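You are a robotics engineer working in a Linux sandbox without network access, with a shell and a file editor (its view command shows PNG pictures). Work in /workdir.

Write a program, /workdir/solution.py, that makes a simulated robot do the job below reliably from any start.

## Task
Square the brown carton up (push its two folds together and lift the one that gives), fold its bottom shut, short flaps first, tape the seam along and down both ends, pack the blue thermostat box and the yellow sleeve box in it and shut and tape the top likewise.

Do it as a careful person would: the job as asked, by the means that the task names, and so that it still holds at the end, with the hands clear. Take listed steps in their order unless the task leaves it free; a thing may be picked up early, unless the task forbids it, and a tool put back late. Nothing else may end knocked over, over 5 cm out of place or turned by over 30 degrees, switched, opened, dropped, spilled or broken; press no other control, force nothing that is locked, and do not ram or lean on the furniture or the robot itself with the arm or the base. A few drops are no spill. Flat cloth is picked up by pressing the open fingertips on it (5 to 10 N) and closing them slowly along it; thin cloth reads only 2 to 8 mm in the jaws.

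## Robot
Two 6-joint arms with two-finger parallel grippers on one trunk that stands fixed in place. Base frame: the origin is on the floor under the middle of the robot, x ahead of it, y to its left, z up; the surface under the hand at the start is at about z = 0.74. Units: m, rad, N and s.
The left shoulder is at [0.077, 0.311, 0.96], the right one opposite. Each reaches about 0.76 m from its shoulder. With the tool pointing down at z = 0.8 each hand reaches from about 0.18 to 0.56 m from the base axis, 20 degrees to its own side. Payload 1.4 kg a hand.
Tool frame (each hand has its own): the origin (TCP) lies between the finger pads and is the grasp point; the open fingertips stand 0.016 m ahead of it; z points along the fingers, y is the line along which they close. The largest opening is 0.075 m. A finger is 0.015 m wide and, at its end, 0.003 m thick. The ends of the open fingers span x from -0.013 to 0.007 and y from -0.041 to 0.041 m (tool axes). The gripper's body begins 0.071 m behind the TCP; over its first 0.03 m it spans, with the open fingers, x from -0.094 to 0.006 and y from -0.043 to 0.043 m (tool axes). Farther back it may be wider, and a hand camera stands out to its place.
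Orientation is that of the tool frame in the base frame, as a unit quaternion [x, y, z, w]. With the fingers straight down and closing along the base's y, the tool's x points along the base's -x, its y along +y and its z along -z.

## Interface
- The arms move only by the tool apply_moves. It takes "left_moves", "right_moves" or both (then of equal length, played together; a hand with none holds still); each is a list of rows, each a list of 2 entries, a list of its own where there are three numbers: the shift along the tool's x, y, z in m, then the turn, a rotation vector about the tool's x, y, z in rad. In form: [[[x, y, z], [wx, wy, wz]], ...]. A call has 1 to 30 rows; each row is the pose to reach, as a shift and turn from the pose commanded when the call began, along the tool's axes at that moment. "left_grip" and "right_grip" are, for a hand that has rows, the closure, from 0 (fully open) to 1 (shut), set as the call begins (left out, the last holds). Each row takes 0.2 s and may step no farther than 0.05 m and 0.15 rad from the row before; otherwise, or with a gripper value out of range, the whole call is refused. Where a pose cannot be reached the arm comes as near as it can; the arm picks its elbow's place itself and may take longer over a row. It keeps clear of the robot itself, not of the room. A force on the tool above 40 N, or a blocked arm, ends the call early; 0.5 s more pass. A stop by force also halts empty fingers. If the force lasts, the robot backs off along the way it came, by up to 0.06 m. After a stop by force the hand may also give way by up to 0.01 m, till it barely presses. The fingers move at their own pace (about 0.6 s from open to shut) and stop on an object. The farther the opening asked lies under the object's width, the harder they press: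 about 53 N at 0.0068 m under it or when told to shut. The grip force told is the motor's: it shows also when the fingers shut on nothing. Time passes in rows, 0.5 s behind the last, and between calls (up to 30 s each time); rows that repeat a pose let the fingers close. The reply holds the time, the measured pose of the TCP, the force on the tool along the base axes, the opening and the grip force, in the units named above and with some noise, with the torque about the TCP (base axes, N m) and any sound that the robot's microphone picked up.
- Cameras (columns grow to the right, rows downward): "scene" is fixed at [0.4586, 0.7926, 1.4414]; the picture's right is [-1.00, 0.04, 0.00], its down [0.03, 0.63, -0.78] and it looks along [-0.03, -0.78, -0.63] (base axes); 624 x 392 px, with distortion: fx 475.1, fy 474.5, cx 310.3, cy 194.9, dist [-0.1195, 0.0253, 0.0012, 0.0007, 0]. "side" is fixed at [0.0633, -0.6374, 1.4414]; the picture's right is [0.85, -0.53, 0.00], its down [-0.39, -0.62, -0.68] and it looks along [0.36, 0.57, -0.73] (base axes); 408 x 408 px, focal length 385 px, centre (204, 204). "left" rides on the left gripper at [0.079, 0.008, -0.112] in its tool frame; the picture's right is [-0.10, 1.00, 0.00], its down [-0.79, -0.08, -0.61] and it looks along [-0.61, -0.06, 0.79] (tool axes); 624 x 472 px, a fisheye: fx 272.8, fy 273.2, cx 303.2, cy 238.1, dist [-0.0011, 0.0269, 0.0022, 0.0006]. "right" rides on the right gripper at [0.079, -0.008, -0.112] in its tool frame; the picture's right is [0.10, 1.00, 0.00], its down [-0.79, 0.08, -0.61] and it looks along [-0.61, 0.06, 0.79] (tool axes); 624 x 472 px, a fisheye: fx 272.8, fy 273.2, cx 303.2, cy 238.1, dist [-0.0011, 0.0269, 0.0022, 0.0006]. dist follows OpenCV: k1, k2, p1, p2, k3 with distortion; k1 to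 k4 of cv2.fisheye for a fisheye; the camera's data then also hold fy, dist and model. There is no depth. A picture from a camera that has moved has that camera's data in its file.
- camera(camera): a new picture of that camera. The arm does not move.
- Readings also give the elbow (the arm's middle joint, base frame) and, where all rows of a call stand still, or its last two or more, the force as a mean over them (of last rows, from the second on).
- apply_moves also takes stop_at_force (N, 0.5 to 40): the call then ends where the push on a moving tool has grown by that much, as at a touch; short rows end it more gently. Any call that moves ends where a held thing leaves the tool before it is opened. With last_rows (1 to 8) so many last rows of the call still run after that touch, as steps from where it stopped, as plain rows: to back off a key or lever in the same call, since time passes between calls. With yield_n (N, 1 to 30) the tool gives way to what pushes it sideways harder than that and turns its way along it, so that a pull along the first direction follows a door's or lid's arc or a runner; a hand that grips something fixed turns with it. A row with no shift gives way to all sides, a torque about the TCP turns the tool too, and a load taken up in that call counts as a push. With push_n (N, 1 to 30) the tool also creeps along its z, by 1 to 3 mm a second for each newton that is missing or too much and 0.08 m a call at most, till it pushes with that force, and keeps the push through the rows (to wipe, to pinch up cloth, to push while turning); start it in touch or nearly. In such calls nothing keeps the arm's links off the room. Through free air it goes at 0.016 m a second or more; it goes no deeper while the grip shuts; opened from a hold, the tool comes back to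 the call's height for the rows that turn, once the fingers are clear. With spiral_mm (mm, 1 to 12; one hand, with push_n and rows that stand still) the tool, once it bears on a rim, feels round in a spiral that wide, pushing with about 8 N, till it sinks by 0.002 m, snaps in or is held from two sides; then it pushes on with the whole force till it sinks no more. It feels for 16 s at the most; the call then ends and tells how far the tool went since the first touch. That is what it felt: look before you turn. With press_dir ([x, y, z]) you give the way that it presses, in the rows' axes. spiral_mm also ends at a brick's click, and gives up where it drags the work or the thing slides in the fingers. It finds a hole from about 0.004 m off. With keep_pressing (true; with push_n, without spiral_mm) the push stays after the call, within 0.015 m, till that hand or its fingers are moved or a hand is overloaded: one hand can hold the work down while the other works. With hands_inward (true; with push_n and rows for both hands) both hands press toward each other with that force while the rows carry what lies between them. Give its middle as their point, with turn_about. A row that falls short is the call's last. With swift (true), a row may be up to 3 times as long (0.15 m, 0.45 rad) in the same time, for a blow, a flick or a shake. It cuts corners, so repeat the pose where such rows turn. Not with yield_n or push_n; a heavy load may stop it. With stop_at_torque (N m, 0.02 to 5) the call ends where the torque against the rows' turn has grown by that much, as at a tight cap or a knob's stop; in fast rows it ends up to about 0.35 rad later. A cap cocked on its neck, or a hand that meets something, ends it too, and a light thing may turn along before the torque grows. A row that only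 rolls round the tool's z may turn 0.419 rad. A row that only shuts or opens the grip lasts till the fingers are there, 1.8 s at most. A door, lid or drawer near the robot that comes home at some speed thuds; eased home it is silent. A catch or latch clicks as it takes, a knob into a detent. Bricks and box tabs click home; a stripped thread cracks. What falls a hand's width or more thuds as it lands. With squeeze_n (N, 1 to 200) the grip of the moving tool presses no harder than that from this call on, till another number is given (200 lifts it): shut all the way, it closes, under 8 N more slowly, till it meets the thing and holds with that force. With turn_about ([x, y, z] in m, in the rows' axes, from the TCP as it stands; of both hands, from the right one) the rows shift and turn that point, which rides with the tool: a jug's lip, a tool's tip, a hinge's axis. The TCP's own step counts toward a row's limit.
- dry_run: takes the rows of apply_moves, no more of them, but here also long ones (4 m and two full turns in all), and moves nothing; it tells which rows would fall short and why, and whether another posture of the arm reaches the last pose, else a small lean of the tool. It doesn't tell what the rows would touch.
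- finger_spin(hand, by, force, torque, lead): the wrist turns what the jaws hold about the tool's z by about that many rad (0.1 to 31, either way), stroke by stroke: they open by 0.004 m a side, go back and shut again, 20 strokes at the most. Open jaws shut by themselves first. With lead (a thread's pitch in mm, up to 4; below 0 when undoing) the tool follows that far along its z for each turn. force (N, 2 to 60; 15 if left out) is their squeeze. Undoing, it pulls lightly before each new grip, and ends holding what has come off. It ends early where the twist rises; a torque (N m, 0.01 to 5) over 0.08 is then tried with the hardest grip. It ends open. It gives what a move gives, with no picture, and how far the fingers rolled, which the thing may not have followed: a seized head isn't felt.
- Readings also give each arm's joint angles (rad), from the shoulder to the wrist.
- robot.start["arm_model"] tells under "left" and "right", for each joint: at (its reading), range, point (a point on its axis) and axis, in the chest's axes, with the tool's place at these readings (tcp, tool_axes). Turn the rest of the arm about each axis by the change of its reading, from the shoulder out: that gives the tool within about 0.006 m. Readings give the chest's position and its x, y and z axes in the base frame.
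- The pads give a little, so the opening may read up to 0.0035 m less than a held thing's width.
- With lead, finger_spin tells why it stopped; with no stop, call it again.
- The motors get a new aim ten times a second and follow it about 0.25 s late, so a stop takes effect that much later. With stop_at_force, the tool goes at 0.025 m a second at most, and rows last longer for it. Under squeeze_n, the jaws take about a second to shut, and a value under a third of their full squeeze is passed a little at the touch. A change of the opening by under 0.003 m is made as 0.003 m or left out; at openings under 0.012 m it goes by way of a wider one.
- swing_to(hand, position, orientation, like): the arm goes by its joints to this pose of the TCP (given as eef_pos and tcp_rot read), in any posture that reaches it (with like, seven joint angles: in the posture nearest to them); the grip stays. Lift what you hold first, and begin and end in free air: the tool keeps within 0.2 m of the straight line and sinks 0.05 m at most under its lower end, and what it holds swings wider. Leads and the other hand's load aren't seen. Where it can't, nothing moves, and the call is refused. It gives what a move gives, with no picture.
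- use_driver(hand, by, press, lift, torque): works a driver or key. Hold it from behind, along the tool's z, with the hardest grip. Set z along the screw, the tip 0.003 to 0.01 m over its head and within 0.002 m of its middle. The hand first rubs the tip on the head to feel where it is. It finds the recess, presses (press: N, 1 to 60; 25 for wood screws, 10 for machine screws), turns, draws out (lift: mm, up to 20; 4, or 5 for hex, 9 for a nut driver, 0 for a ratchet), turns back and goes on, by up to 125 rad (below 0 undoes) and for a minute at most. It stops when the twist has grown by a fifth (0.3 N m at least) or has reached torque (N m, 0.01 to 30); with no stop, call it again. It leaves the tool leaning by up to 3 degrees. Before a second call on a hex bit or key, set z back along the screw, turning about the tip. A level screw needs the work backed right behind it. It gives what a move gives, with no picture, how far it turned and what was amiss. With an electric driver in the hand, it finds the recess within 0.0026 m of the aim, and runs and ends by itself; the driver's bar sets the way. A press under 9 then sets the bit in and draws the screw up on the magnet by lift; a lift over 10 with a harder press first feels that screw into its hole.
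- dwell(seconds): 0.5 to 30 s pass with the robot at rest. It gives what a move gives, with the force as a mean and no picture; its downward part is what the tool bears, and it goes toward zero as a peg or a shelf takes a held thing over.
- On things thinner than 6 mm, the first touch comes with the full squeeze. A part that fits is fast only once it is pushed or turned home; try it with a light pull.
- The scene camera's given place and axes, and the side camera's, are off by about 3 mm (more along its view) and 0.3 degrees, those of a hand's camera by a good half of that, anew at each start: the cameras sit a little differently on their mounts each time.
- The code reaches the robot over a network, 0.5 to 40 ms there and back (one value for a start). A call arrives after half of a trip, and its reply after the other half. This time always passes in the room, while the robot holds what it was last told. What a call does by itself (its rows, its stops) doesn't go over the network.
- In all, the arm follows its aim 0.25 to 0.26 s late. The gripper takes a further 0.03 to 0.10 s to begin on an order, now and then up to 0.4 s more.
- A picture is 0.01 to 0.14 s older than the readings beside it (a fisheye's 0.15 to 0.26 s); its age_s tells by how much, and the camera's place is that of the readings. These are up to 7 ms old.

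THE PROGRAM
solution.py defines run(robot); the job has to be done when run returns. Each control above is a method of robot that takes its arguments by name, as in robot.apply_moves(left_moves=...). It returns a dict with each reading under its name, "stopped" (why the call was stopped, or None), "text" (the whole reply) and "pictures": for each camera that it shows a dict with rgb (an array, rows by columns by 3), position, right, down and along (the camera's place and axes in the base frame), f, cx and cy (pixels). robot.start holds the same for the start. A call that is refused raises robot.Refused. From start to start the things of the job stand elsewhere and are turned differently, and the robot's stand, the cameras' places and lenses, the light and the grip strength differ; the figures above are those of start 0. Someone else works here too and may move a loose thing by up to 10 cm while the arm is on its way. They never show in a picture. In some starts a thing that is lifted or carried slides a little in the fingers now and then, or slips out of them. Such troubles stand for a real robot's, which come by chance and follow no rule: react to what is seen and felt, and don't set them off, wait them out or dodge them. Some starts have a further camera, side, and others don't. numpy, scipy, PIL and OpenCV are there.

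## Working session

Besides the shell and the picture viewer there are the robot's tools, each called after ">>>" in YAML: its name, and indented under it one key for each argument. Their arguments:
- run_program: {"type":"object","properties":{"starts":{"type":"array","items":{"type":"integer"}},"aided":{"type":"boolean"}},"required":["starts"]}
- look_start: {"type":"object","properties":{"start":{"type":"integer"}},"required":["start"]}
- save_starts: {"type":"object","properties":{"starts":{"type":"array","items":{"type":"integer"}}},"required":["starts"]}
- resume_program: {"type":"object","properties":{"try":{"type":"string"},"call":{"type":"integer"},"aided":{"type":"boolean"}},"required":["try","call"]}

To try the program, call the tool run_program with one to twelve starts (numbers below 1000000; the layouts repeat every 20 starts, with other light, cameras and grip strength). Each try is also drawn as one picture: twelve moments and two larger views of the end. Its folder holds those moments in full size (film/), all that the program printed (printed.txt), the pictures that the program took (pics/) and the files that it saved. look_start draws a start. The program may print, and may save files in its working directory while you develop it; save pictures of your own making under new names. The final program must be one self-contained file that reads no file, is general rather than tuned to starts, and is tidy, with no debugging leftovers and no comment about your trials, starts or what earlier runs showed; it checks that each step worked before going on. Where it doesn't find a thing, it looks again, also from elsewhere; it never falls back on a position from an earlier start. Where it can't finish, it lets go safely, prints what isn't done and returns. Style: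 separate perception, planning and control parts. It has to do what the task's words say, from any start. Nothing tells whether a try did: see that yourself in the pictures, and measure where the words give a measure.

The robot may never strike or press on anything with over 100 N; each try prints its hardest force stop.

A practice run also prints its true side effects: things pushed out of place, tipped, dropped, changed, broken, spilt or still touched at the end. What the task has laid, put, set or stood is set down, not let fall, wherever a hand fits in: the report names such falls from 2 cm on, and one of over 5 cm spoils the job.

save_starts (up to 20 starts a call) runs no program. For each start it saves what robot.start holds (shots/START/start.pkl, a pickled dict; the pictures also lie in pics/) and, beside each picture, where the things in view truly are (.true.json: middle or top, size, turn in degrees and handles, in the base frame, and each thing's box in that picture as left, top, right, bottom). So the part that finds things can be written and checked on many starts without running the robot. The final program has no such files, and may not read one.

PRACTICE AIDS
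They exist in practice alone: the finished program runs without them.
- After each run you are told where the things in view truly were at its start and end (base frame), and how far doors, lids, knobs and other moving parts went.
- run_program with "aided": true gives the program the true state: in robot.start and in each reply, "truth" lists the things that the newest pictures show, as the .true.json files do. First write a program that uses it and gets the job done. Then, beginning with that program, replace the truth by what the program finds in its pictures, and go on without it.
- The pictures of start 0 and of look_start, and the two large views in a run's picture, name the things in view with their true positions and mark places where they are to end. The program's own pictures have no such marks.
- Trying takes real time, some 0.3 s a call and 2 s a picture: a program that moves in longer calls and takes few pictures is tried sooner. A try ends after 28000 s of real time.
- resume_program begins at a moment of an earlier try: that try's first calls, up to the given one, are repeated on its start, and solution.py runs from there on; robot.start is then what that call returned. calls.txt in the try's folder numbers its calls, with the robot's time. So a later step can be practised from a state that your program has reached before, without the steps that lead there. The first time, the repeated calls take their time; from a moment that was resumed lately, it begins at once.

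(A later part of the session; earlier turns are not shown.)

```bash
cd /workdir && sed -n 1,170p src/e_ways.py
```

```text
# ---------------------------------------------------------------------------------------------
# Planning: the hands' ways for loose things
# ---------------------------------------------------------------------------------------------

def from_first(ways):
    """A plan whose stances are the first poses of the hands' ways."""
    return {hand: way[0] for hand, way in ways.items()}, ways


def possible(plan, *arguments):
    with suppress(Trouble):
        plan(*arguments)
        return True
    return False


def tip_at(point, R):
    """The tool's pose with its fingertips at a point."""
    return Pose(point - R @ FINGERTIP, R)


def pressing(point, R, force):
    return Press(tip_at(point, R), force, point)


def hover(pose, height=0.035):
    """The pose from which a grasp is reached, and by which it is left."""
    return pose.backed(0.035).raised(height)


def grasp_ease(rooms, hand, pose):
    return ease(rooms, {hand: [pose, hover(pose, 0.01)]})


def plan_taking(cell, thing, hand, plan, *arguments):
    """plan(cell, thing, hand, *arguments) gives a grasp, as the tool's pose in the thing's frame,
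    and the details of where the thing is to go."""
    grasp, details = plan(cell, thing, hand, *arguments)
    return {hand: hover(thing.base @ grasp)}, (grasp, details)


SLOTS = [(x, 0.205, yaw) for x in (0.335, 0.495) for yaw in (0, 180)]
HANDOVERS = [(x, y, yaw + turn) for x, y, yaw, turn in product(
    (0.42, 0.36, 0.48), (0.0, -0.04), (0, 30, 60, -30), (0, 180))]


def in_slot(box):
    return (not box.on_side and abs(wrap(box.yaw, 180)) < 12
            and any(np.hypot(box.x - x, box.y - y) < 0.02 for x, y, _ in SLOTS))


def gaps_at(thing, places, blocks):
    """How far from these blocks a thing would lie at each of the places."""
    bulk = thing.base.inv() @ np.vstack([block.spheres()[:, :3] for block in thing.solids()])
    return np.array([min(block.distance(place @ bulk).min() for block in blocks)
                     for place in places])


def clear_places(cell, thing, spots):
    """Those of the spots (x, y, yaw) at which a thing would lie clear of all others, as poses."""
    places = [on_table(*spot) for spot in spots]
    return list(compress(places, gaps_at(thing, places, cell.obstacles(thing.name)) >= 0.03))


def plan_move(cell, thing, hand, spots):
    """A grasp and a place, at one of the spots, with which this hand can move a thing."""
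    rooms = cell.rooms(thing.name, opening=OPEN)
    clear = clear_places(cell, thing, sorted(spots, key=lambda spot: abs(spot[0] - thing.x) > 0.09))

    def ratings(grasp):
        return [min(grasp_ease(rooms, hand, place @ grasp), 0.015) for place in clear]

    def rate(grasp):
        rating = grasp_ease(rooms, hand, thing.base @ grasp)
        return min(rating, max(ratings(grasp), default=-1)) if rating > 0 else rating

    grasp = choose(thing.grasps(), rate, f"move the {thing.name}", 0.015, 0.006)
    return grasp, clear[np.argmax(ratings(grasp))]


def spare_place(cell, hand):
    """Where a hand puts its thing back. A box that had no clear place on the table gets one."""
    held, back, rooms = cell.held[hand], cell.taken_from[hand], cell.rooms(opening=OPEN)
    if held.name not in BOXES:
        return back
    spot = (*back.p[:2], back.yaw) if back.p[2] < TABLE + CARD else SLOTS[0]
    return choose(clear_places(cell, held, [spot, *SLOTS, *HANDOVERS]) + [on_table(*spot)],
                  lambda place: ease(rooms, {hand: [place.raised(0.035) @ held.base.inv()]}),
                  f"put the {held.name} down", 0.005, -1)


def plan_laying_flat(cell, thing, hand):
    """A grasp, and the poses that tip a thing over a long edge. That edge is drawn back meanwhile,
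    so that the thing ends in its old place, or else farther from the table's side."""
    if not thing.on_side:
        raise Trouble(f"the {thing.name} is not on its side")
    rooms, inward = cell.rooms(thing.name, opening=OPEN), Y * min(0.185 - thing.y, 0)

    def way(grasp, y):
        edge, side = thing.base.raised(0.004) @ Pose(Y * y), np.sign(y)
        tipped = (edge @ Pose(-0.047 * side * Y, rx(-48 * side))).shifted(inward)
        poses = [edge.toward(tipped, share) @ grasp.shifted(-Y * y) for share in (0, 0.3, 0.7, 1)]
        return poses + [poses[-1].backed(0.05)]

    options = ((grasp, way(grasp, y)) for grasp in thing.grasps() for y in thing.tipping_edges())
    return choose(options, lambda o: ease(rooms, {hand: o[1]}), f"tip the {thing.name}", 0.012, 0)


def raking_way(block, out, dip):
    """A fingertip's poses that hook behind a block and draw it in."""
    R = frame(cos(dip) * out - sin(dip) * Z, -out)
    edge = np.min(block.half / (np.abs(out @ block.pose.R) + 1e-9))
    stages = ((0, 0.07), (0.03, 0.06), (0.03, 0.02), (-0.06, 0.02), (-0.055, 0.07))
    return [tip_at([*block.pose.p[:2], TABLE + z] + out * (edge + beyond), R)
            for beyond, z in stages]


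def outstretched(arm, point, dip, side):
    """The tool's turn that points from the shoulder toward a point, with the hand lying flat."""
    ahead = unit((point - arm.base) * [1, 1, 0])
    return frame(cos(dip) * ahead - sin(dip) * Z, side * np.cross(Z, ahead))


def dragging_way(block, out, arm, dip, side):
    """A fingertip's poses that press on top of a block and draw it in."""
    top = block.pose @ (Z * block.half * np.sign(block.pose.R[2, 2]))
    R, end = outstretched(arm, top, dip, side), top - 0.08 * out
    return [tip_at(top + 0.04 * Z, R), tip_at(top, R), pressing(top, R, -6 * Z),
            pressing(end, R, -6 * Z - 3 * out), tip_at(end, R), tip_at(end + 0.04 * Z, R)]


def raking_line(cell, thing):
    """The direction against which a thing is drawn in, past the carton if that is in the way."""
    x, y, _ = thing.solids()[-1].pose.p
    straight = unit([x - 0.25, y - np.clip(y + 0.15, -0.4, 0), 0])
    outs = rz(np.array([0, 25, -25, 50, -50, 75, -75])) @ straight
    places = [thing.base.shifted(-0.08 * out) for out in outs]
    return outs[np.argmax(np.minimum(gaps_at(thing, places, cell.things["carton"].solids()), 0.05))]


def plan_raking(cell, thing):
    rooms, blocks, out = cell.rooms(thing.name), thing.solids(), raking_line(cell, thing)
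    options = [{hand: raking_way(blocks[-1], out, dip)}
               for dip, hand in product((65, 55, 48, 42), HANDS)]
    options += [{hand: dragging_way(blocks[0], out, rooms[hand].arm, dip, side)}
                for dip, hand, side in product((55, 47, 40, 33), HANDS, (1, -1))]
    return from_first(choose(options, lambda o: ease(rooms, o), f"reach the {thing.name}", 0.012))


def plan_toppling(cell, gun):
    """A fingertip's way that pushes a gun that stands on edge over onto its side plate."""
    roll, push = gun.pose @ ROLL, -gun.pose.R[:, 2]
    beside, against = cell.rooms(), cell.rooms(gun.name)
    stages = ((-0.07, 0.08), (-0.06, 0.035), (0.045, 0.035), (0.02, 0.1))
    options = ((hand, [tip_at(roll + along * push + up * Z,
                              rz(skew) @ outstretched(beside[hand].arm, roll, dip, side))
                       for along, up in stages])
               for skew, dip, hand, side in product((0, 20, -20), (55, 40, 25), HANDS, (1, -1)))
    hand, way = choose(options, lambda o: min(ease(beside, {o[0]: o[1][:2]}),
                                              ease(against, dict([o]))), "tip the tape gun", 0.012)
    return from_first({hand: way})


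# ---------------------------------------------------------------------------------------------
# Planning: squaring the carton up, moving it and turning it over
# ---------------------------------------------------------------------------------------------

def drawn_back(cell, carton, gap=0.015):
```

```bash
cd /workdir && sed -n 1,182p src/b_things.py
```

```text
# ---------------------------------------------------------------------------------------------
# The things of the job, as sets of blocks with a few named measures
# ---------------------------------------------------------------------------------------------

class Thing:
    """Something on the table or, with the tool's pose as its origin, in a hand.

    Its measures are attributes; but() gives a changed copy. blocks() are the parts that have its
    colour, covers() the parts that may hide these, and solids() all that an arm could run into.
    'doubts' tells which measures may have changed since it was last seen, and by about how much;
    'play' tells the same while it is in a hand.
    """

    origin = Pose(Z * TABLE)
    x = y = z = yaw = pitch = roll = 0.0
    tumbled = False
    doubts = {"x": 0.02, "y": 0.02, "yaw": 8}

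    def __init__(self, **measures):
        self.__dict__.update(measures)

    def but(self, **measures):
        return type(self)(**{**self.__dict__, **measures})

    @property
    def base(self):
        turn = rz(self.yaw) @ ry(self.pitch) @ rx(self.roll)
        return self.origin @ Pose([self.x, self.y, self.z], turn)

    def at(self, pose):
        """A copy with its base at this pose."""
        local = self.origin.inv() @ pose
        angles = Rotation.from_matrix(local.R).as_euler("ZYX", degrees=True)
        return self.but(**dict(zip(("x", "y", "z", "yaw", "pitch", "roll"), [*local.p, *angles])))

    def moved_from(self, other):
        """How far it lies from another estimate; a degree counts as 2 mm."""
        distance, angle = self.base.apart(other.base)
        return distance + 0.002 * angle

    def fallen(self):
        """The ways in which it may lie after a fall."""
        return [self]

    def covers(self):
        return []

    def solids(self):
        return self.blocks()

    def probes(self):
        """Points about its place, and whether they show its colour (1) or not (-1)."""
        blocks = self.blocks()
        areas = np.array([np.sort(block.half)[1:].prod() for block in blocks])
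        rng = np.random.default_rng(0)
        points = np.vstack([
            block.pose @ (block.half * 0.95 * np.sin(rng.uniform(-1.6, 1.6, (count, 3))))
            for block, count in zip(blocks, np.ceil(70 * areas / areas.sum()).astype(int))])
        points = [point for point in points if np.isinf(cast(point, Z, self.covers()))]
        points = on_table(self.x, self.y, self.yaw).raised(self.z).inv() @ points
        return points, np.ones(len(points))


BOXES = {"blue thermostat box": "blue", "yellow sleeve box": "yellow"}
BOX_SIZE = np.array([0.135, 0.054, 0.04])


class Box(Thing):
    """One of the boxes to pack, with x along it. After a fall it may lie on its side, and with one
    end on something that props it up by an angle."""

    on_side, prop = False, 0.0
    squeeze, weight, centre = 24, 2.0, Z * BOX_SIZE[2] / 2
    play = {"x": 0.012, "y": 0.002, "z": 0.008, "yaw": 2, "pitch": 10}

    @property
    def base(self):
        return super().base @ Pose(Z * abs(sin(self.prop)) * self.size[0] / 2, ry(self.prop))

    @property
    def doubts(self):
        return {**Thing.doubts, "prop": 5} if self.prop else Thing.doubts

    @property
    def size(self):
        return BOX_SIZE[[0, 2, 1]] if self.on_side else BOX_SIZE

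    @property
    def thickness(self):
        return self.size[1]

    def fallen(self):
        return [self.but(on_side=on_side, prop=prop, tumbled=True)
                for on_side, prop in product((False, True), (0.0, 19.0, -19.0))]

    def blocks(self):
        return [Block(self.base @ Pose(Z * self.size[2] / 2), self.size)]

    def solids(self):
        above = Block(self.base @ Pose(Z * self.size[2] * 1.5), self.size)
        return self.blocks() + [above] * self.tumbled

    def grasps(self, tilts=(0, -15, 15, -30, 30, -45, -55), shifts=(0, -0.025, 0.025)):
        """The tool's poses across it, the plainest first."""
        styles = sorted(product((0, 180), tilts, shifts),
                        key=lambda style: abs(style[1]) + 1300 * abs(style[2]))
        return [Pose(R=rz(turn)) @ Pose([shift, 0, self.size[2] - 0.011], ry(tilt) @ DOWN)
                for turn, tilt, shift in styles]

    def tipping_edges(self):
        """The y of the edges over which it can be laid flat."""
        return self.thickness / 2, -self.thickness / 2


HANDLE, HANDLE_SIZE = np.array([-0.0888, -0.017, 0.029]), np.array([0.13, 0.0215, 0.032])
ROLL = np.array([0.0353, 0.0093, 0.029])
ROLLER = np.array([0.1415, -0.05, 0.029])
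HUB_RADIUS = 0.0365


class Gun(Thing):
    """The tape gun, with x from the handle to the nose. It is known by its red. It lies on its side
    plate unless a fall has left it 'rolled' onto an edge or onto its other side."""

    name, colour, rolled = "tape gun", "red", 0
    squeeze, weight, centre = 200, 5.0, np.array([0.018, 0, 0.029])
    play = {"x": 0.008, "y": 0.002, "z": 0.005, "yaw": 2, "pitch": 8, "roll": 2}
    HEIGHTS_AND_PITCHES = {0: (0.029, 0), 180: (0.027, -5), 90: (0.046, -7), -90: (0.05, -21)}

    @property
    def on_side(self):
        return abs(self.rolled) == 90

    @property
    def thickness(self):
        return HANDLE_SIZE[2 if self.on_side else 1]

    @property
    def pose(self):
        height, pitch = self.HEIGHTS_AND_PITCHES[self.rolled]
        return self.base @ Pose(Z * height, ry(pitch) @ rx(self.rolled)) @ Pose(-Z * ROLL[2])

    def fallen(self):
        return [self.but(rolled=rolled) for rolled in self.HEIGHTS_AND_PITCHES]

    def blocks(self):
        pose, across = self.pose, 2 * HUB_RADIUS * 0.987
        face = ROLL + Z * (-0.023 if self.rolled == 180 else 0.023)
        hub = [Block(pose @ Pose(face, rz(turn)), [across, across * 0.199, 0.001])
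               for turn in np.arange(0, 180, 22.5)]
        return hub + [Block(pose @ Pose(HANDLE), HANDLE_SIZE - 0.004 * (1 - axis))
                      for axis in (X, Y, Z)]

    def tape_roll(self, width):
        pose = self.pose
        return [Block(pose @ Pose(ROLL, rz(turn)), [0.107, 0.044, width])
                for turn in (0, 45, 90, 135)]

    def covers(self):
        plate = Block(self.pose @ Pose([0.008, -0.006, 0.001]), [0.145, 0.06, 0.002])
        return [plate] + self.tape_roll(0.044) if self.rolled else []

    def solids(self):
        nose = Block(self.pose @ Pose([0.113, -0.037, 0.029]), [0.081, 0.05, 0.058])
        return self.tape_roll(0.058) + [nose, Block(self.pose @ Pose(HANDLE), HANDLE_SIZE)]

    def grasp(self, dip, camera=-1, along=-0.064, depth=0.003):
        """The tool's pose across the handle, with its camera toward the nose (1) or away (-1)."""
        handle = self.base.inv() @ self.pose @ Pose([along, *HANDLE[1:]], rx(-self.rolled))
        return handle @ Pose(-Z * depth, frame(heading(0, dip), camera * X))

    def grasps(self):
        return ([self.grasp(dip, camera) for dip in (76, 62, 90) for camera in (-1, 1)]
                + [self.grasp(52), self.grasp(42), self.grasp(105, 1, -0.07)]
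                + [self.grasp(120, 1, -0.08), self.grasp(132, 1, -0.095)])

    def tipping_edges(self):
        return [np.sign(self.rolled) * ROLL[2]]
```

```bash
cd /workdir && cat src/g_steps.py
```

```text
# ---------------------------------------------------------------------------------------------
# Steps: getting ready
# ---------------------------------------------------------------------------------------------

def survey(cell):
    """Finds the carton and the leaflet from the fixed cameras, with the arms aside if need be."""
    for attempt in range(3):
        pictures = cell.eyes.take(*cell.eyes.fixed, *HANDS[:2 * attempt])
        carton, scores = search(FLAT, pictures, turn=60)
        if scores.max() > 0.7:
            break
        if attempt == 0:
            cell.rest(*HANDS)
        else:
            cell.travel("right", Pose([0.3, -0.3, 1.05], ry(-25) @ DOWN))
    else:
        raise Trouble("the carton is not to be seen")
    cell.things["carton"] = carton
    find_leaflet(cell, pictures)


def find_leaflet(cell, pictures):
    cell.screen(pictures, "leaflet")
    leaflet, scores = search(Leaflet(), pictures, turn=45)
    if scores.max() > 0.55:
        cell.things["leaflet"] = leaflet
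        log("leaflet", leaflet.x, leaflet.y, leaflet.yaw, scores) #dev


def calibrate(cell):
    """Learns how each arm truly stands, by looking at the flat carton in several postures."""
    body, eyes, doubts = cell.body, cell.eyes, Thing.doubts
    for hand in ("right", "left"):
        cell.rest(OTHER[hand])
        pictures = eyes.take(*eyes.fixed)
        carton = cell.measure([cell.things["carton"]], pictures)
        if hand == "right" or (carton and carton.moved_from(cell.things["carton"]) > 0.015):
            cell.things["carton"], doubts = carton or cell.things["carton"], Thing.doubts
        carton = cell.things["carton"]
        postures, _ = viewpoints(cell.room(hand), eyes.mounts[hand], carton.pose.p,
                                 far=0.45 if hand == "left" else 0.36, steepness=32)
        for q in spread_out(postures, body.q[hand], 5):
            cell.travel(hand, q)
            pictures += eyes.take(hand)
            pictures[-1].doubt = (0.0012, 0.2)
        pictures += eyes.take("scene")
        cell.screen(pictures, "carton")
        fit = Calibration(hand, carton, doubts, pictures)
        log_fit(fit); log("cal", hand, fit.arm.offsets / DEG, (fit.arm.base - IDEAL[hand].base) * 1e3, fit.arm.mount_error * [1e3, 1e3, 1e3, 1, 1, 1]) #dev
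        if fit.quality < 0.7 or (fit.match < 0.4 * fit.seen - 5).any():
            raise Trouble("the pictures of the carton do not agree")
        body.arms[hand], cell.things["carton"] = fit.arm, fit.thing
        doubts = {"x": 0.0005, "y": 0.0005, "yaw": 0.15}


def find_things(cell):
    """Finds the boxes and the tape gun. The calibrated cameras look where the fixed ones point."""
    cell.rest("right")
    pictures = cell.overlook()
    find_leaflet(cell, pictures)
    boxes = [Box(name=name, colour=colour).at(HALVES["left"]) for name, colour in BOXES.items()]
    for thing, turn in [(box, 90) for box in boxes] + [(Gun().at(HALVES["right"]), 180)]:
        cell.screen(pictures, thing.name)
        thing = search(thing, pictures, turn=turn)[0]
        hand = "left" if thing.y > -0.2 else "right"
        cell.things[thing.name] = (cell.measure([thing], pictures)
                                   or cell.seek([thing], (hand,), 0.4, turn))
    cell.unknown = []


# ---------------------------------------------------------------------------------------------
# Steps: taking, putting and moving loose things
# ---------------------------------------------------------------------------------------------

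def close_on(cell, hand, name, grasp):
    """Shuts the hand on a thing, at this pose in the thing's frame. Returns whether it has it."""
    body, thing = cell.body, cell.things[name]
    body.grip([hand], 1, thing.squeeze, rows=7)
    if abs(body.opening[hand] - thing.thickness) > 0.006:
        body.grip([hand], 0.1)
        return False
    held = cell.things.pop(name).but(origin=Pose(), tumbled=False, prop=0.0).at(grasp.inv())
    cell.held[hand], body.carried[hand] = held, [(held.weight, held.base @ held.centre)]
    cell.taken_from[hand] = thing.base
    cell.homes.setdefault(name, thing.base)
    return True


def take(cell, hand, name, plan, *arguments):
    """Grasps a box or the gun as the plan says. Returns the plan's details."""
    thing, (grasp, details) = cell.approach(name, plan_taking, hand, plan, *arguments, grip=0)
    pose = thing.base @ grasp
    cell.body.move(step=0.018, rest=2, warily=True, **{hand: [hover(pose, 0.005), pose]})
    if not close_on(cell, hand, name, grasp):
        cell.body.move(rest=2, **{hand: [hover(pose, 0.005), hover(pose)]})
        cell.alternatives += thing.fallen()
        raise Trouble(f"the {name} is not between the fingers")
    return details


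def lift(cell, hand, height):
    pose = cell.taken_from[hand].raised(height) @ cell.held[hand].base.inv()
    cell.body.move(step=0.012, rest=1, **{hand: [pose]})


def holds(cell, hand):
    return abs(cell.body.opening[hand] - cell.held[hand].thickness) < 0.01


def feel_and_look(cell, hand):
    """Checks that the hand still holds its thing, and measures how it sits in the fingers.
    Returns whether that is about as it was taken."""
    held, (picture,) = cell.held[hand], cell.eyes.take(hand)
    if not holds(cell, hand):
        raise Trouble(f"the {held.name} has slipped out of the fingers")
    tool = cell.body.arms[hand].tool(picture.joints)
    picture.doubt = (0.001, 0.15)
    fit = Fit(held.but(origin=tool), held.play, [picture], (40, 24, 12, 6, 4))
    log_fit(fit) #dev
    steady = fit.quality > 0.68 and abs(fit.thing.pitch - held.pitch) < 13
    if steady:
        cell.held[hand] = fit.thing.but(origin=Pose())
    return steady


def held_steady(cell, hand):
    """The thing in the hand. One that has slid far has to be put down and taken anew."""
    if not feel_and_look(cell, hand):
        raise Trouble(f"the {cell.held[hand].name} has slid in the fingers")
    return cell.held[hand]


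def let_go(cell, hand, closure=0.0):
    """Opens the hand; its thing is then taken to lie under it."""
    body, held = cell.body, cell.held[hand]
    thing = held.but(origin=Thing.origin).at(body.pose(hand) @ held.base)
    cell.things[held.name] = thing.but(z=0.0, pitch=0.0, roll=0.0)
    cell.held[hand], body.carried[hand] = None, []
    body.grip([hand], closure)
    return cell.things[held.name]


def set_down(cell, hand, place):
    """Lowers the thing in the hand from just above a place, and lets go."""
    body = cell.body
    feel_and_look(cell, hand)
    pose = place @ cell.held[hand].base.inv()
    body.move(step=0.008, rest=2, **{hand: [pose.raised(0.012), pose]})
    body.carried[hand] = []
    body.move(step=0.006, **{hand: [pose]})
    name = let_go(cell, hand).name
    body.move(step=0.02, rest=2, **{hand: [hover(pose, 0.005), hover(pose)]})
    cell.look(name, (hand,))


def put(cell, hand, place):
    cell.travel(hand, place.raised(0.035) @ cell.held[hand].base.inv())
    set_down(cell, hand, place)


def move_thing(cell, hand, name, spots):
    place = take(cell, hand, name, plan_move, spots)
    lift(cell, hand, 0.035)
    put(cell, hand, place)


def lay_flat(cell, hand, name):
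    way = take(cell, hand, name, plan_laying_flat)
    cell.body.move(step=0.008, turn=4, rest=2, **{hand: way[:-1]})
    cell.alternatives += let_go(cell, hand).fallen()
    cell.body.move(step=0.008, rest=2, **{hand: [way[-1], way[-1].raised(0.03)]})
    cell.look(name, (hand,))


def nudge(cell, name, plan):
    """Moves a thing that cannot be grasped where it lies with a fingertip."""
    thing, ways = cell.approach(name, plan)
    cell.homes.setdefault(name, thing.base)
    cell.body.move(step=0.012, rest=2, **ways)
    if thing.on_side:
        cell.alternatives += thing.fallen()
    cell.look(name, tuple(ways))


def advance(cell, things, *goals):
    """Does the best that can be done to bring one of the things nearer to where it is wanted. Each
    goal is a hand with the spots where it may put a thing."""
    for (hand, spots), thing in product(goals, things):
        if thing.on_side and possible(plan_laying_flat, cell, thing, hand):
            return lay_flat(cell, hand, thing.name)
        if not thing.on_side and possible(plan_move, cell, thing, hand, spots):
            return move_thing(cell, hand, thing.name, spots)
    thing = max(things, key=lambda thing: thing.x)
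    on_edge = isinstance(thing, Gun) and thing.on_side
    return nudge(cell, thing.name, plan_toppling if on_edge else plan_raking)


def clear_the_table(cell):
    """Lines the boxes up on the left, out of the way. The right hand passes on a far one."""
    for _ in range(8):
        boxes = [cell.things[name] for name in BOXES if name in cell.things]
        waiting = sorted((box for box in boxes if not in_slot(box)), key=lambda box: -box.y)
        if not waiting:
            return
        advance(cell, waiting, ("left", SLOTS), ("right", HANDOVERS))
        cell.rest("right")
    raise Trouble("the boxes do not stay where they are put")
```

```bash
cd /workdir && cat src/f_control.py | sed -n 130,294p; sed -n 1,80p src/d_plan.py; grep -n "def cast" -A22 src/a_geom.py
```

```text
class Cell:
    """The robot and what it knows of the table: moves that keep clear, looks that keep track."""

    def __init__(self, robot):
        self.body = Body(robot)
        self.eyes = Eyes(robot, self.body)
        self.things, self.alternatives, self.unknown = {}, [], [UNKNOWN]
        self.held, self.taken_from, self.homes = dict.fromkeys(HANDS), {}, {}
        self.engaged, self.lost, self.packed, self.flaps_jammed = set(), {}, [], False

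    # Moving

    def obstacles(self, *ignored):
        return [block for name, thing in self.things.items() if name not in ignored
                for block in thing.solids()]

    def room(self, hand, ignored=(), opening=None, held=None, alone=False):
        body, held = self.body, held or self.held[hand]
        spheres = [hand_spheres(body.opening[hand] if opening is None else opening)]
        if held:
            spheres += [block.spheres() for block in held.but(origin=Pose()).solids()]
        other = None if alone else (self.room(OTHER[hand], alone=True), body.q[OTHER[hand]])
        blocks = self.unknown + self.obstacles(*ignored)
        return Room(body.arms[hand], np.vstack(spheres), blocks, other)

    def rooms(self, *ignored, opening=0.0):
        """For planning: each arm's room without the other arm."""
        return {hand: self.room(hand, ignored, opening, alone=True) for hand in HANDS}

    def barred(self, hand, q):
        """Whether the other arm is in the way of these joint angles."""
        room = self.room(hand)
        return room.gap_to(q, *room.other) < WANTED_GAP

    def travel(self, hand, goal, grip=None):
        """Takes a hand to a pose, or to joint angles, by a clear way."""
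        body = self.body
        q = body.arms[hand].reach(goal) if isinstance(goal, Pose) else goal
        if self.barred(hand, q):
            self.rest(OTHER[hand])
        room = self.room(hand, opening=None if grip is None else OPEN * (1 - grip))
        body.follow(hand, find_route(room, body.q[hand], q), grip)

    def take_up(self, stances, grip):
        """Takes the hands to their poses, first the one whose way is free."""
        arms = self.body.arms
        for hand in sorted(stances, key=lambda h: self.barred(h, arms[h].joints(stances[h]))):
            self.travel(hand, stances[hand], grip)

    def rest(self, *hands):
        for hand in hands:
            if self.free(hand) and self.body.pose(hand).apart(RESTS[hand])[0] > 0.02:
                q = self.body.arms[hand].joints(RESTS[hand])
                self.body.follow(hand, find_route(self.room(hand), self.body.q[hand], q))

    def free(self, hand):
        return not self.held[hand] and hand not in self.engaged

    def go_to_view(self, hand, target, towards, **limits):
        """Takes the hand's camera near a place, to where it has the target in view."""
        q, places = viewpoints(self.room(hand), self.eyes.mounts[hand], np.array(target), **limits)
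        cost = (np.linalg.norm(places - towards, axis=1)
                + 0.03 * np.linalg.norm(q - self.body.q[hand], axis=1))
        self.travel(hand, q[np.argmin(cost)])

    # Looking

    def view(self, hand, target, towards, **limits):
        self.go_to_view(hand, target, towards, **limits)
        return self.eyes.take(hand)

    def screen(self, pictures, name):
        """Tells the pictures what may hide the named thing."""
        blocks = self.obstacles(name)
        for hand, held in self.held.items():
            if held:
                blocks += held.but(origin=self.body.pose(hand)).solids()
        for picture in pictures:
            picture.screens = [block.grown(0.006) for block in blocks]

    def measure(self, guesses, pictures, distance=0.14, turn=40):
        """Fits the best of some guesses at a thing, from where they are or else from wherever they
        are found near there. Returns nothing unless the pictures show it well."""
        self.screen(pictures, guesses[0].name)
        fits = [Fit(guess, guess.doubts, pictures) for guess in guesses]
        if max(fit.quality for fit in fits) < 0.8:
            fits += [Fit(search(guess, pictures, distance, turn)[0], guess.doubts, pictures)
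                     for guess in guesses]
        fit = max(fits, key=lambda f: f.match.sum() * f.quality)
        log_fit(fit) #dev
        vague = max(fit.errors["x"], fit.errors["y"], 0.002 * fit.errors["yaw"]) > 0.006
        return None if vague or fit.quality < 0.55 else fit.thing

    def expect(self, carton, *others):
        """Notes what the carton is about to become. The next look also tries what it was."""
        self.alternatives = [self.things["carton"], *others]
        self.things["carton"] = carton

    def look(self, name, hands=HANDS):
        """Brings a thing up to date. If need be, the hands go where they see it better."""
        thing = self.things[name]
        guesses = [thing] + [t for t in self.alternatives if t.name == name]
        guesses += thing.fallen() if thing.tumbled else []
        found = self.measure(guesses, self.eyes.take("scene", *hands))
        self.things[name] = found or self.seek(guesses, hands)
        self.alternatives = [t for t in self.alternatives if t.name != name]
        return self.things[name]

    def overlook(self):
        """Pictures of the whole table. Each free hand looks down on its half."""
        pictures = []
        for hand in filter(self.free, HANDS):
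            place, near = LOOKOUTS[hand]
            with suppress(Trouble):
                pictures += self.view(hand, HALVES[hand].p, place, near=near, far=near + 0.12)
        return pictures + self.eyes.take(*self.eyes.fixed)

    def look_round(self, guesses, hands, distance, turn):
        """Looks at the first guess from several sides. Returns the thing as soon as it is found."""
        middle = np.mean([block.pose.p for block in guesses[0].blocks()], axis=0)
        pictures = []
        for round_, azimuth in enumerate((100, 160, 60)):
            for hand in list(filter(self.free, hands)) or filter(self.free, HANDS):
                place = middle + 0.3 * heading(SIDE[hand] * azimuth, -50)
                with suppress(Trouble):
                    pictures += self.view(hand, middle, place, far=0.5)
            found = self.measure(guesses, pictures + self.eyes.take(*self.eyes.fixed),
                                 distance * (1 + round_), min(turn * (1 + round_ / 2), 180))
            if found:
                return found
            hands = HANDS
        return None

    def seek(self, guesses, hands=HANDS, distance=0.14, turn=40):
        """Looks for a thing where it should be, and then wherever on the table it seems to be."""
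        found = self.look_round(guesses, hands, distance, turn)
        if not found:
            self.rest(*HANDS)
            pictures = self.eyes.take(*self.eyes.fixed) + self.overlook()
            self.screen(pictures, guesses[0].name)
            hits = sorted((search(guess, pictures, turn=turn) for guess in guesses),
                          key=lambda hit: -hit[1].sum())
            log('!! overlook', [(round(t.x, 2), round(t.y, 2), round(t.yaw), np.round(s, 2)) for t, s in hits]) #dev
            found = self.look_round([thing for thing, _ in hits], HANDS, distance, turn)
        if not found:
            raise Trouble(f"the {guesses[0].name} is not to be seen")
        return found

    def approach(self, name, plan, *arguments, grip=1, eyes=None):
        """Takes the hands near a thing and looks at it from there, over again until it is where it
        was expected. plan(cell, thing, *arguments) gives the hands' stances and the details of what
        they are to do. Returns the thing and these details."""
        stances, details = plan(self, self.things[name], *arguments)
        for _ in range(4):
            expected = self.things[name]
            self.take_up(stances, grip)
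            thing = self.look(name, eyes or tuple(stances))
            stances, details = plan(self, thing, *arguments)
            if thing.moved_from(expected) < 0.02:
                self.take_up({hand: stance for hand, stance in stances.items()
                              if not self.body.pose(hand).near(stance, 0.03, 16)}, grip)
                return thing, details
        raise Trouble(f"the {name} does not stay in its place")


# ---------------------------------------------------------------------------------------------
# Planning
# ---------------------------------------------------------------------------------------------

WANTED_GAP = 0.025
MAST_ZONE = MAST.grown(0.018)
HAND_SPHERES = len(hand_spheres(0))


class Room:
    """What one arm has to keep clear of: the table, the robot, blocks and the other arm, which is
    given as its room and its joint angles."""

    def __init__(self, arm, tool_spheres, blocks, other=None):
        self.arm, self.tool_spheres, self.blocks, self.other = arm, tool_spheres, blocks, other

    def true_and_reckoned(self, q):
        """The arm's spheres as it truly stands with its load, and as the robot reckons them."""
        return (self.arm.spheres(q, self.tool_spheres),
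                IDEAL[self.arm.hand].spheres(q, self.tool_spheres[:HAND_SPHERES]))

    def gap(self, q, table=TABLE):
        """The least distance to anything, for arrays of joint angles."""
        true, reckoned = own = self.true_and_reckoned(q)
        gaps = [(true[0][..., 2] - true[1]).min(axis=-1) - table]
        for (centres, radii), blocks in zip(own, (self.blocks + [SHELF], [SHELF, MAST_ZONE])):
            gaps += [(block.distance(centres) - radii).min(axis=-1) for block in blocks]
        centres, radii = reckoned[0][..., -HAND_SPHERES:, :], reckoned[1][-HAND_SPHERES:]
        gaps += [(block.distance(centres) - radii).min(axis=-1) for block in SHOULDERS]
        if self.other:
            gaps.append(gap_between(own, self.other[0].true_and_reckoned(self.other[1])))
        return np.min(gaps, axis=0)

    def gap_to(self, q, other, other_q):
        return gap_between(self.true_and_reckoned(q), other.true_and_reckoned(other_q))


def gap_between(one_arm, other_arm):
    gaps = []
    for (a, a_radii), (b, b_radii) in zip(one_arm, other_arm):
        squares = ((a ** 2).sum(axis=-1)[..., None] + (b ** 2).sum(axis=-1)[..., None, :]
                   - 2 * a @ np.swapaxes(b, -1, -2))
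        apart = np.sqrt(np.maximum(squares, 0)) - a_radii[:, None] - b_radii
        gaps.append(apart.min(axis=(-1, -2)))
    return np.minimum(*gaps)


def ease(rooms, ways):
    """How easily the arms take their poses, stage by stage: the least of all gaps (the fingers may
    touch the table) and of the joints' margins, counted as gaps."""
    q = {hand: np.array([rooms[hand].arm.joints(pose) for pose in ways[hand]]) for hand in ways}
    margin = min(rooms[hand].arm.margin(q[hand]).min() for hand in ways)
    worst = min(np.interp(margin, (-1, -0.12, 0.05, 1), (-0.03, 0, 0.005, 0.1)),
                *[rooms[hand].gap(q[hand], TABLE - 0.025).min() for hand in ways])
    if len(ways) == 2:
        worst = min(worst, rooms["left"].gap_to(q["left"], rooms["right"], q["right"]).min())
    return worst


def choose(options, rate, what, enough=0.02, least=-0.007):
    """The first option that rates high enough, or else the best. The arms' spheres are a little
    larger than the arms, so a slight overlap will do at a pinch."""
    best, best_rating = None, least
    for option in options:
        rating = rate(option)
        if rating > best_rating:
            best, best_rating = option, rating
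        if rating >= enough:
            break
    if best is None:
        raise Trouble(f"the arms have no room to {what}")
    log("choose", what, best if isinstance(best, tuple) and np.isscalar(best[0]) else "", round(best_rating, 3)) #dev
    return best


def sample_routes(knots, count):
    """Evenly spread joint angles (routes, count, 6) along routes (routes, knots, 6)."""
    legs = np.abs(np.diff(knots, axis=1)).max(axis=-1) + 1e-6
328:def cast(origin, rays, blocks):
329-    """How far each ray runs to the first block; infinity where it meets none."""
330-    reach = np.full(rays.shape[:-1], np.inf)
331-    for block in blocks:
332-        local = rays @ block.pose.R + 1e-12
333-        middle = ((block.pose.p - origin) @ block.pose.R) / local
334-        half = block.half / np.abs(local)
335-        enter, leave = (middle - half).max(axis=-1), (middle + half).min(axis=-1)
336-        reach = np.where((enter < leave) & (enter > 0), np.minimum(reach, enter), reach)
337-    return reach
338-
339-
340-SHELF = Block(Pose([0.045, 0, 0.825]), [0.254, 0.864, 0.062])
341-SHOULDERS = [Block(Pose([0.065, 0.3 * side, 0.93]), [0.11, 0.09, 0.14]) for side in (1, -1)]
342-MAST = Block(Pose([-0.06, 0, 1.3]), [0.07, 0.07, 0.9])
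```

```bash
cd /workdir && cat src/j_tape.py; sed -n 480,622p src/e_ways.py
```

```text
# ---------------------------------------------------------------------------------------------
# Steps: the tape gun and the tape
# ---------------------------------------------------------------------------------------------

def move_gun(cell, place):
    take(cell, "right", "tape gun", plan_gun_move, place)
    start, grasp = cell.taken_from["right"], cell.held["right"].base.inv()
    cell.body.move(step=0.012, turn=4, rest=2, right=[
        start.toward(place, share).raised(0.014) @ grasp for share in np.linspace(0, 1, 4)])
    set_down(cell, "right", place)


def turn_gun_over(cell):
    """Takes a gun that lies upside down by the end of its handle, so lightly that it swivels
    between the fingertips and hangs along them."""
    body, way = cell.body, take(cell, "right", "tape gun", plan_turning_over)
    body.grip(["right"], 1, 18)
    body.move(step=0.012, rest=2, right=way[1:])
    gun = cell.held["right"].but(rolled=180 - cell.held["right"].rolled)
    place = Pose(way[-1].p, cell.taken_from["right"].R) @ Pose(-gun.grasp(90, 1, HANDLE_END).p)
    cell.held["right"] = gun.at(way[-1].inv() @ place)
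    cell.alternatives += let_go(cell, "right").fallen()
    body.move(step=0.02, rest=2, right=[hover(way[-1])])
    cell.look("tape gun", ("right",))


def fetch_gun(cell):
    """Brings a gun that has fallen back to the right of the table, and the right way up."""
    for _ in range(8):
        gun = cell.things["tape gun"]
        if not gun.rolled and gun.y < -0.48 and max(
                gun_ease(cell, [gun.base], [grasp]) for grasp in MOVING_GRASPS) > -0.023:
            return
        spots = TURNING_SPOTS if gun.rolled else GUN_SPOTS
        if gun.rolled == 180 and any(gun.base.near(on_table(*spot), 0.02, 8) for spot in spots):
            turn_gun_over(cell)
        else:
            advance(cell, [gun], ("right", spots), ("right", STOPOVERS), ("left", GUN_HANDOVERS))
    raise Trouble("the tape gun cannot be fetched")


def lay_gun_ready(cell):
    cell.look("tape gun", ("right",))
    fetch_gun(cell)
    for _ in range(3):
        gun = cell.things["tape gun"]
        if out_of_the_way(gun.base) and gun_ease(cell, [gun.base], [WORKING_GRASP]) > 0.01:
            return
        move_gun(cell, ready_place(cell, gun))
    raise Trouble("the tape gun does not lie so that it can be used")


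def put_gun_back(cell):
    if "tape gun" not in cell.homes:
        return
    fetch_gun(cell)
    place = home_place(cell)
    for allowed in (0.012, 0.015, 0.02):
        if cell.things["tape gun"].base.near(place, allowed, 10):
            return
        move_gun(cell, place)
    raise Trouble("the tape gun is not back in its place")


FULL_TAIL, LEAST_TAIL, TAPE_CONTRAST = 0.047, 0.03, 0.12


def hold_flaps_shut(cell):
    """Presses both long flaps down with the left hand. Returns the styles of taping."""
    carton, (hold, keep) = cell.approach("carton", plan_holding, eyes=HANDS)
    stages = ((0.065, 0), (0.05, 2), (0.035, 6), (0.02, 10), (0.002, 13))
    way = [holding(carton, hold, *stage) for stage in stages]
    cell.engaged.add("left")
    cell.things["carton"] = carton.but(**dict.fromkeys(FLAPS, 90.0))
    cell.body.move(step=0.008, rest=3, left=way)
    log('held', cell.body.pose("left").p - way[-1].p) #dev
    if abs(cell.body.pose("left").p[2] - way[-1].p[2]) > 0.025:
        raise Trouble("the long flaps have not gone down flat")
    cell.look("carton")
    return hold, keep


def lay_tape(cell, hold, keep):
    """Rolls the tape up one end, along the seam and down the other end, and cuts it there."""
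    body, carton = cell.body, cell.things["carton"]
    cell.travel("right", roller_way(carton, cell.held["right"], [WAITING])[0])
    held = held_steady(cell, "right")

    def roll(path, step=0.005, rest=0):
        body.heard = ""
        body.move(step=step, turn=3, rest=rest, right=roller_way(carton, held, path))
        tell_gun(carton, path[-1]) #dev
        return body.heard

    roll([WAITING] + ONTO_FIRST_END[:1], 0.015)
    roll(ONTO_FIRST_END[1:], rest=3)
    if "rip" not in roll(UP_FIRST_END):
        raise Trouble("the tape does not catch on the carton")
    roll(FIRST_HALF, 0.006)
    off_the_seam = [holding(carton, hold, height) for height in (0.002, 0.025)]
    beside_it = [keeping(carton, keep, *stage) for stage in ((0.025, 0), (0.003, 0), (0.003, 10))]
    body.move(step=0.012, rest=2, left=off_the_seam + beside_it)
    roll(SECOND_HALF[:2])
    roll(SECOND_HALF[2:])
    if "snap" not in roll(CUTTING, rest=3):
        raise Trouble("the tape has not been cut")
    body.move(step=0.015, right=roller_way(carton, held, LEAVING))
    body.move(step=0.015, left=[keeping(carton, keep, 0.003),
                                keeping(carton, keep, 0.04).shifted(0.02 * carton.rim.R[:, 0])])
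    cell.engaged.discard("left")


def tape_holds(cell, tail):
    """Whether the tape lies along the seam and reaches so far down both ends. Each hand looks at
    its end, from low down and then, if that leaves a doubt, from above."""
    carton, pictures = cell.things["carton"], []
    cell.body.grip(HANDS, 1)
    for out, up in ((0.4, -0.13), (0.22, 0.2)):
        for hand, side in SIDE.items():
            end, place = carton.rim @ np.array([[0, side * LENGTH / 2, -0.03], [0, side * out, up]])
            with suppress(Trouble):
                pictures += cell.view(hand, end, place, near=0.14, steepness=15, aside=0.65)
        pictures += cell.eyes.take(*cell.eyes.fixed)
        carton = cell.things["carton"] = cell.measure([carton, carton.sprung()], pictures) or carton
        contrast = tape_contrast(carton, pictures, tail)
        log('tape', np.round(contrast * 100)) #dev
        if (contrast > TAPE_CONTRAST).all():
            break
    seen = np.isfinite(contrast)
    return carton.shut and seen.any() and (contrast[seen] > TAPE_CONTRAST).all()


def tape_seam(cell):
    """Lays a strip of tape. A seam that is shut already gets another only if it needs it."""
    again = cell.things["carton"].shut
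    if again and tape_holds(cell, FULL_TAIL):
        return
    lay_gun_ready(cell)
    hold, keep = hold_flaps_shut(cell)
    place = take(cell, "right", "tape gun", plan_using_gun)
    lift(cell, "right", 0.045)
    lay_tape(cell, hold, keep)
    put(cell, "right", place)
    if not tape_holds(cell, LEAST_TAIL if again else FULL_TAIL):
        raise Trouble("the tape does not stick all along")


# ---------------------------------------------------------------------------------------------
# Steps: packing
# ---------------------------------------------------------------------------------------------

def go_over_carton(cell, grip=None):
    carton, ways = cell.approach("carton", plan_going_in, grip=grip, eyes=HANDS)
    if any(cell.barred("left", cell.body.arms["left"].joints(pose)) for pose in ways["left"]):
        cell.rest("right")
    return carton


def find_inside(cell, box):
    """The box as it lies in the carton, if the left hand sees it there from above."""
    pictures = cell.eyes.take("left")
    guess = box.at(cell.things["carton"].base @ Pose(Z * floor(cell), rz(90)))
    guess, scores = search(guess, pictures, 0.05, 50)
    log('inside', scores) #dev
    return cell.measure([guess], pictures, 0.01, 5) or guess if scores[0] > 0.25 else None


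def take_from_inside(cell, name):
    """Lifts a box that has fallen into the carton. Returns whether the fingers have got it."""
    carton, box = go_over_carton(cell, 0.05), cell.things[name]
    across = (carton.base.inv() @ box.base).p[0]
    if abs(across) > 0.025:
        return False
    way = way_in(carton, floor(cell) + 0.038, np.clip(across, -0.015, 0.015))
    cell.body.move(step=0.008, rest=2, left=way)
    grasp = box.base.inv() @ way[-1]
    got = close_on(cell, "left", name, Pose(grasp.p * [1, 0, 1], rz(180) @ DOWN))
    cell.body.move(step=0.012, rest=2, left=way[2::-1])
    return got


def lower_into_carton(cell):
    """Sets the box in the left hand down in the middle of the carton, on the one before."""
    carton = go_over_carton(cell)
    lowest = held_steady(cell, "left").blocks()[0].corners()[:, 2].max()
    way = way_in(carton, floor(cell) + lowest - 0.002)
    cell.body.move(step=0.012, rest=3, left=way)
    tell('in') #dev
    if cell.body.pose("left").p[2] > way[-1].p[2] + 0.018:
        raise Trouble("a box does not go down into the carton")
    box = let_go(cell, "left", 0.12)
    cell.body.move(step=0.015, rest=2, left=way[2::-1])
    tell('out', 'left'); log(_D['truth'].get(box.name)) #dev
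    if not find_inside(cell, box):
        cell.lost[box.name] = "left"
        raise Trouble(f"the {box.name} is not to be seen in the carton")


def pack_box(cell, name):
    box = cell.things[name]
    if box.z > 0:
        take_from_inside(cell, name)
    else:
        if not possible(plan_packing, cell, box, "left"):
            shift(cell, x=0.365, y=-0.1, yaw=5.0)
            clear_the_table(cell)
        shift(cell, **PACKING_PLACE)
        middle = cell.things["carton"].rim.p
        cell.go_to_view("right", middle, middle + [0, -0.4, 0.22], near=0.38, far=0.5, steepness=20)
        take(cell, "left", name, plan_packing)
        lift(cell, "left", 0.035)
    if cell.held["left"]:
        lower_into_carton(cell)
    cell.packed.append(cell.things.pop(name).name)


def pack(cell):
    for name in BOXES:
        if name not in cell.packed:
            pack_box(cell, name)

# ---------------------------------------------------------------------------------------------
# Planning: the tape gun and the tape
# ---------------------------------------------------------------------------------------------

# The gun is moved with the camera toward its handle's end, and used with it toward the nose.
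MOVING_GRASPS = [Gun().grasp(dip) for dip in (62, 52, 42)]
WORKING_GRASP = Gun().grasp(76, camera=1, depth=0.005)
HANDLE_END = -0.125
GUN_SPOTS = list(product((0.42, 0.38), (-0.6, -0.55), (20, 45, -20)))
TURNING_SPOTS = [(0.385, -0.5, 14), (0.39, -0.56, -90)]
STOPOVERS = [(0.38, -0.55, yaw) for yaw in (-90, 90, -120, 120)]
GUN_HANDOVERS = HANDOVERS + [(0.33, 0.14, yaw) for yaw in (30, -150)]


def gun_ease(cell, places, grasps, hand="right"):
    rooms = cell.rooms("tape gun", opening=OPEN)
    return min(grasp_ease(rooms, hand, place @ grasp) for place, grasp in product(places, grasps))


def plan_gun_move(cell, gun, hand, place):
    return choose(MOVING_GRASPS, lambda grasp: gun_ease(cell, [gun.base, place], [grasp], hand),
                  "move the tape gun", 0.01, -0.03), place


def plan_using_gun(_cell, gun, _hand):
    return WORKING_GRASP, gun.base


def plan_turning_over(cell, gun, hand):
    """A grasp, and the poses that lift the gun, roll it by half a turn and lower it again."""
    def way(grasp, roll):
        up = [gun.base @ grasp.shifted([x, 0, z])
              for x, z in ((0, 0), (0, 0.1), (0.005, 0.18), (0.06, 0.235), (0.06, 0.26))]
        half_turn = [up[-1] @ Pose(R=rz(roll * share)) for share in (0.25, 0.5, 0.75)]
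        return up + half_turn + [pose @ Pose(R=rz(roll)) for pose in up[::-1]]

    rooms = cell.rooms("tape gun", opening=OPEN)
    grasps = [gun.grasp(62, camera, HANDLE_END, 0) for camera in (-1, 1)]
    options = [(grasp, way(grasp, roll)) for grasp in grasps for roll in (180, -180)]
    return choose(options, lambda o: ease(rooms, {hand: o[1]}), "turn the tape gun over")


def out_of_the_way(place):
    """Whether the gun leaves room there for a hand beside the flat carton."""
    return (place @ ROLL)[1] < -0.545


def ready_place(cell, gun):
    """The nearest place where the hand can take the gun the way that it is used."""
    spots = product(np.arange(0.36, 0.5, 0.03), np.arange(-0.64, -0.5, 0.03), (35, 45, 55))
    spots = sorted(spots, key=lambda s: np.hypot(s[0] - gun.x, s[1] - gun.y) + 0.001 * s[2])
    places = filter(out_of_the_way, clear_places(cell, gun, spots))
    grasps = [MOVING_GRASPS[0], WORKING_GRASP]
    return choose(places, lambda place: gun_ease(cell, [place], grasps), "turn the tape gun")


def home_place(cell):
    """Where the gun was found or, if that is at the end of the reach, a little nearer."""
    home = cell.homes["tape gun"]
    nearer = (home @ Pose(R=rz(-10))).shifted([-0.016, 0.016, 0])
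    for share, wanted in ((0, 0.005), (0.5, 0.005), (1, -0.018)):
        if gun_ease(cell, [home.toward(nearer, share)], MOVING_GRASPS[:1]) > wanted:
            return home.toward(nearer, share)
    return home.toward(nearer, 1.5)


# The roller's path, as (along the seam, above the rim, lean of the gun, push along, push down).
END, TOP, DEPTH = LENGTH / 2 + CARD + 0.012, CARD / 2 + 0.012, 0.05
WAITING = (-END - 0.04, 0.02, 10, 0, 0)
ONTO_FIRST_END = [(-END - 0.025, -DEPTH, 10, 0, 0), (-END, -DEPTH, 10, 0, 0),
                  (-END, -DEPTH, 10, 5, 0)]
UP_FIRST_END = [(-END, -0.005, 10, 5, 0)]
FIRST_HALF = [(-END, 0.01, 10, 3, 0), (-0.113, 0.024, 10, 2, 0), (-0.097, 0.024, 10, 0, 0),
              (-0.092, TOP, 10, 1, 4), (-0.04, TOP, 0, 1, 4), (0, TOP, -5, 1, 4)]
SECOND_HALF = [(0.04, TOP, 15, 0, 4), (0.095, TOP, 49, 0, 4), (0.105, TOP, 49, 0, 3),
               (0.117, TOP, 49, 0, 0), (END + 0.005, 0.006, 49, 0, 0),
               (END + 0.003, -0.013, 49, 0, 0), (END, -0.014, 49, -5, 0), (END, -DEPTH, 49, -5, 0)]
CUTTING = [(END, -DEPTH, 31, -4, 0)]
LEAVING = [(END + 0.02, -0.04, 27, 0, 0), (END + 0.025, 0, 12, 0, 0), (END + 0.02, 0.04, 3, 0, 0)]
NOSE_DOWN = np.array([[0, 0, -1.0], [0, -1, 0], [-1, 0, 0]])


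def roller_way(carton, held, path):
    """The right hand's poses that take the roller of the gun it holds along a path."""
    rim, way = carton.rim, []
    for y, z, lean, along, down in path:
        R, roller = rim.R @ rx(-lean) @ NOSE_DOWN, rim @ [-0.003, y, z]
        pose = Pose(roller - R @ ROLLER, R) @ held.base.inv()
        way.append(Press(pose, rim.R @ [0, along, -down], roller))
    return way


def holding(carton, azimuth, height, force=0.0):
    """The left fingers' sloping edge across the seam, ahead of the roller."""
    R, point = carton.rim.R @ frame(heading(azimuth, 56), Z), carton.rim @ [0, 0.06, height]
    return Press(Pose(point - R @ (BAR_TIP + BAR_HEEL) / 2, R), -force * Z, point)


def keeping(carton, azimuth, height, force=0.0):
    """The left fingertip on the far flap, beside the roller's path."""
    R = carton.rim.R @ frame(heading(azimuth, 47), Z)
    return pressing(carton.rim @ [0.056, 0.072, height], R, -force * Z)


def taping_styles(cell, carton):
    """How easy it is to tape a carton, and the best styles of holding and of keeping it."""
    held = Gun(origin=Pose()).at(WORKING_GRASP.inv())
    rooms = {"left": cell.room("left", ["carton"], 0.0, alone=True),
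             "right": cell.room("right", ["carton"], 0.022, held, alone=True)}
    first = roller_way(carton, held, [WAITING, ONTO_FIRST_END[0], FIRST_HALF[-2]])
    last = roller_way(carton, held, [*SECOND_HALF[:2], SECOND_HALF[4], SECOND_HALF[-1], *LEAVING])
    hold = max((ease(rooms, {"right": first, "left": [holding(carton, style, height)
                                                      for height in (0.075, 0, 0)]}), style)
               for style in range(-163, -145, 3))
    keep = max((ease(rooms, {"right": last, "left": [keeping(carton, style, 0)]}), style)
               for style in range(-154, -133, 4))
    return min(hold[0], keep[0]), hold[1], keep[1]


def taping_place(cell, pitch):
    carton = cell.things["carton"].but(near=CREASED, far=CREASED)
    rooms = cell.rooms("carton")

    def there(spot):
        return drawn_back(cell, carton.at(on_table(*spot)), 0.01)

    def rate(spot):
        leaving = [flap_grip(there(spot), "left", CREASED, pitch, back=back) for back in (0, 0.06)]
        return min(taping_styles(cell, there(spot))[0], ease(rooms, {"left": leaving}))

    spots = product((0.395, 0.41), (-0.1, -0.08, -0.12, -0.14), (39, 42, 36, 33, 30))
    return there(choose(spots, rate, "tape the carton", 0.019, -0.012)).base


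def plan_holding(cell, carton):
    _, hold, keep = taping_styles(cell, carton)
    log('styles', _, hold, keep) #dev
    return {"left": holding(carton, hold, 0.085)}, (hold, keep)


# ---------------------------------------------------------------------------------------------
# Planning: packing
```

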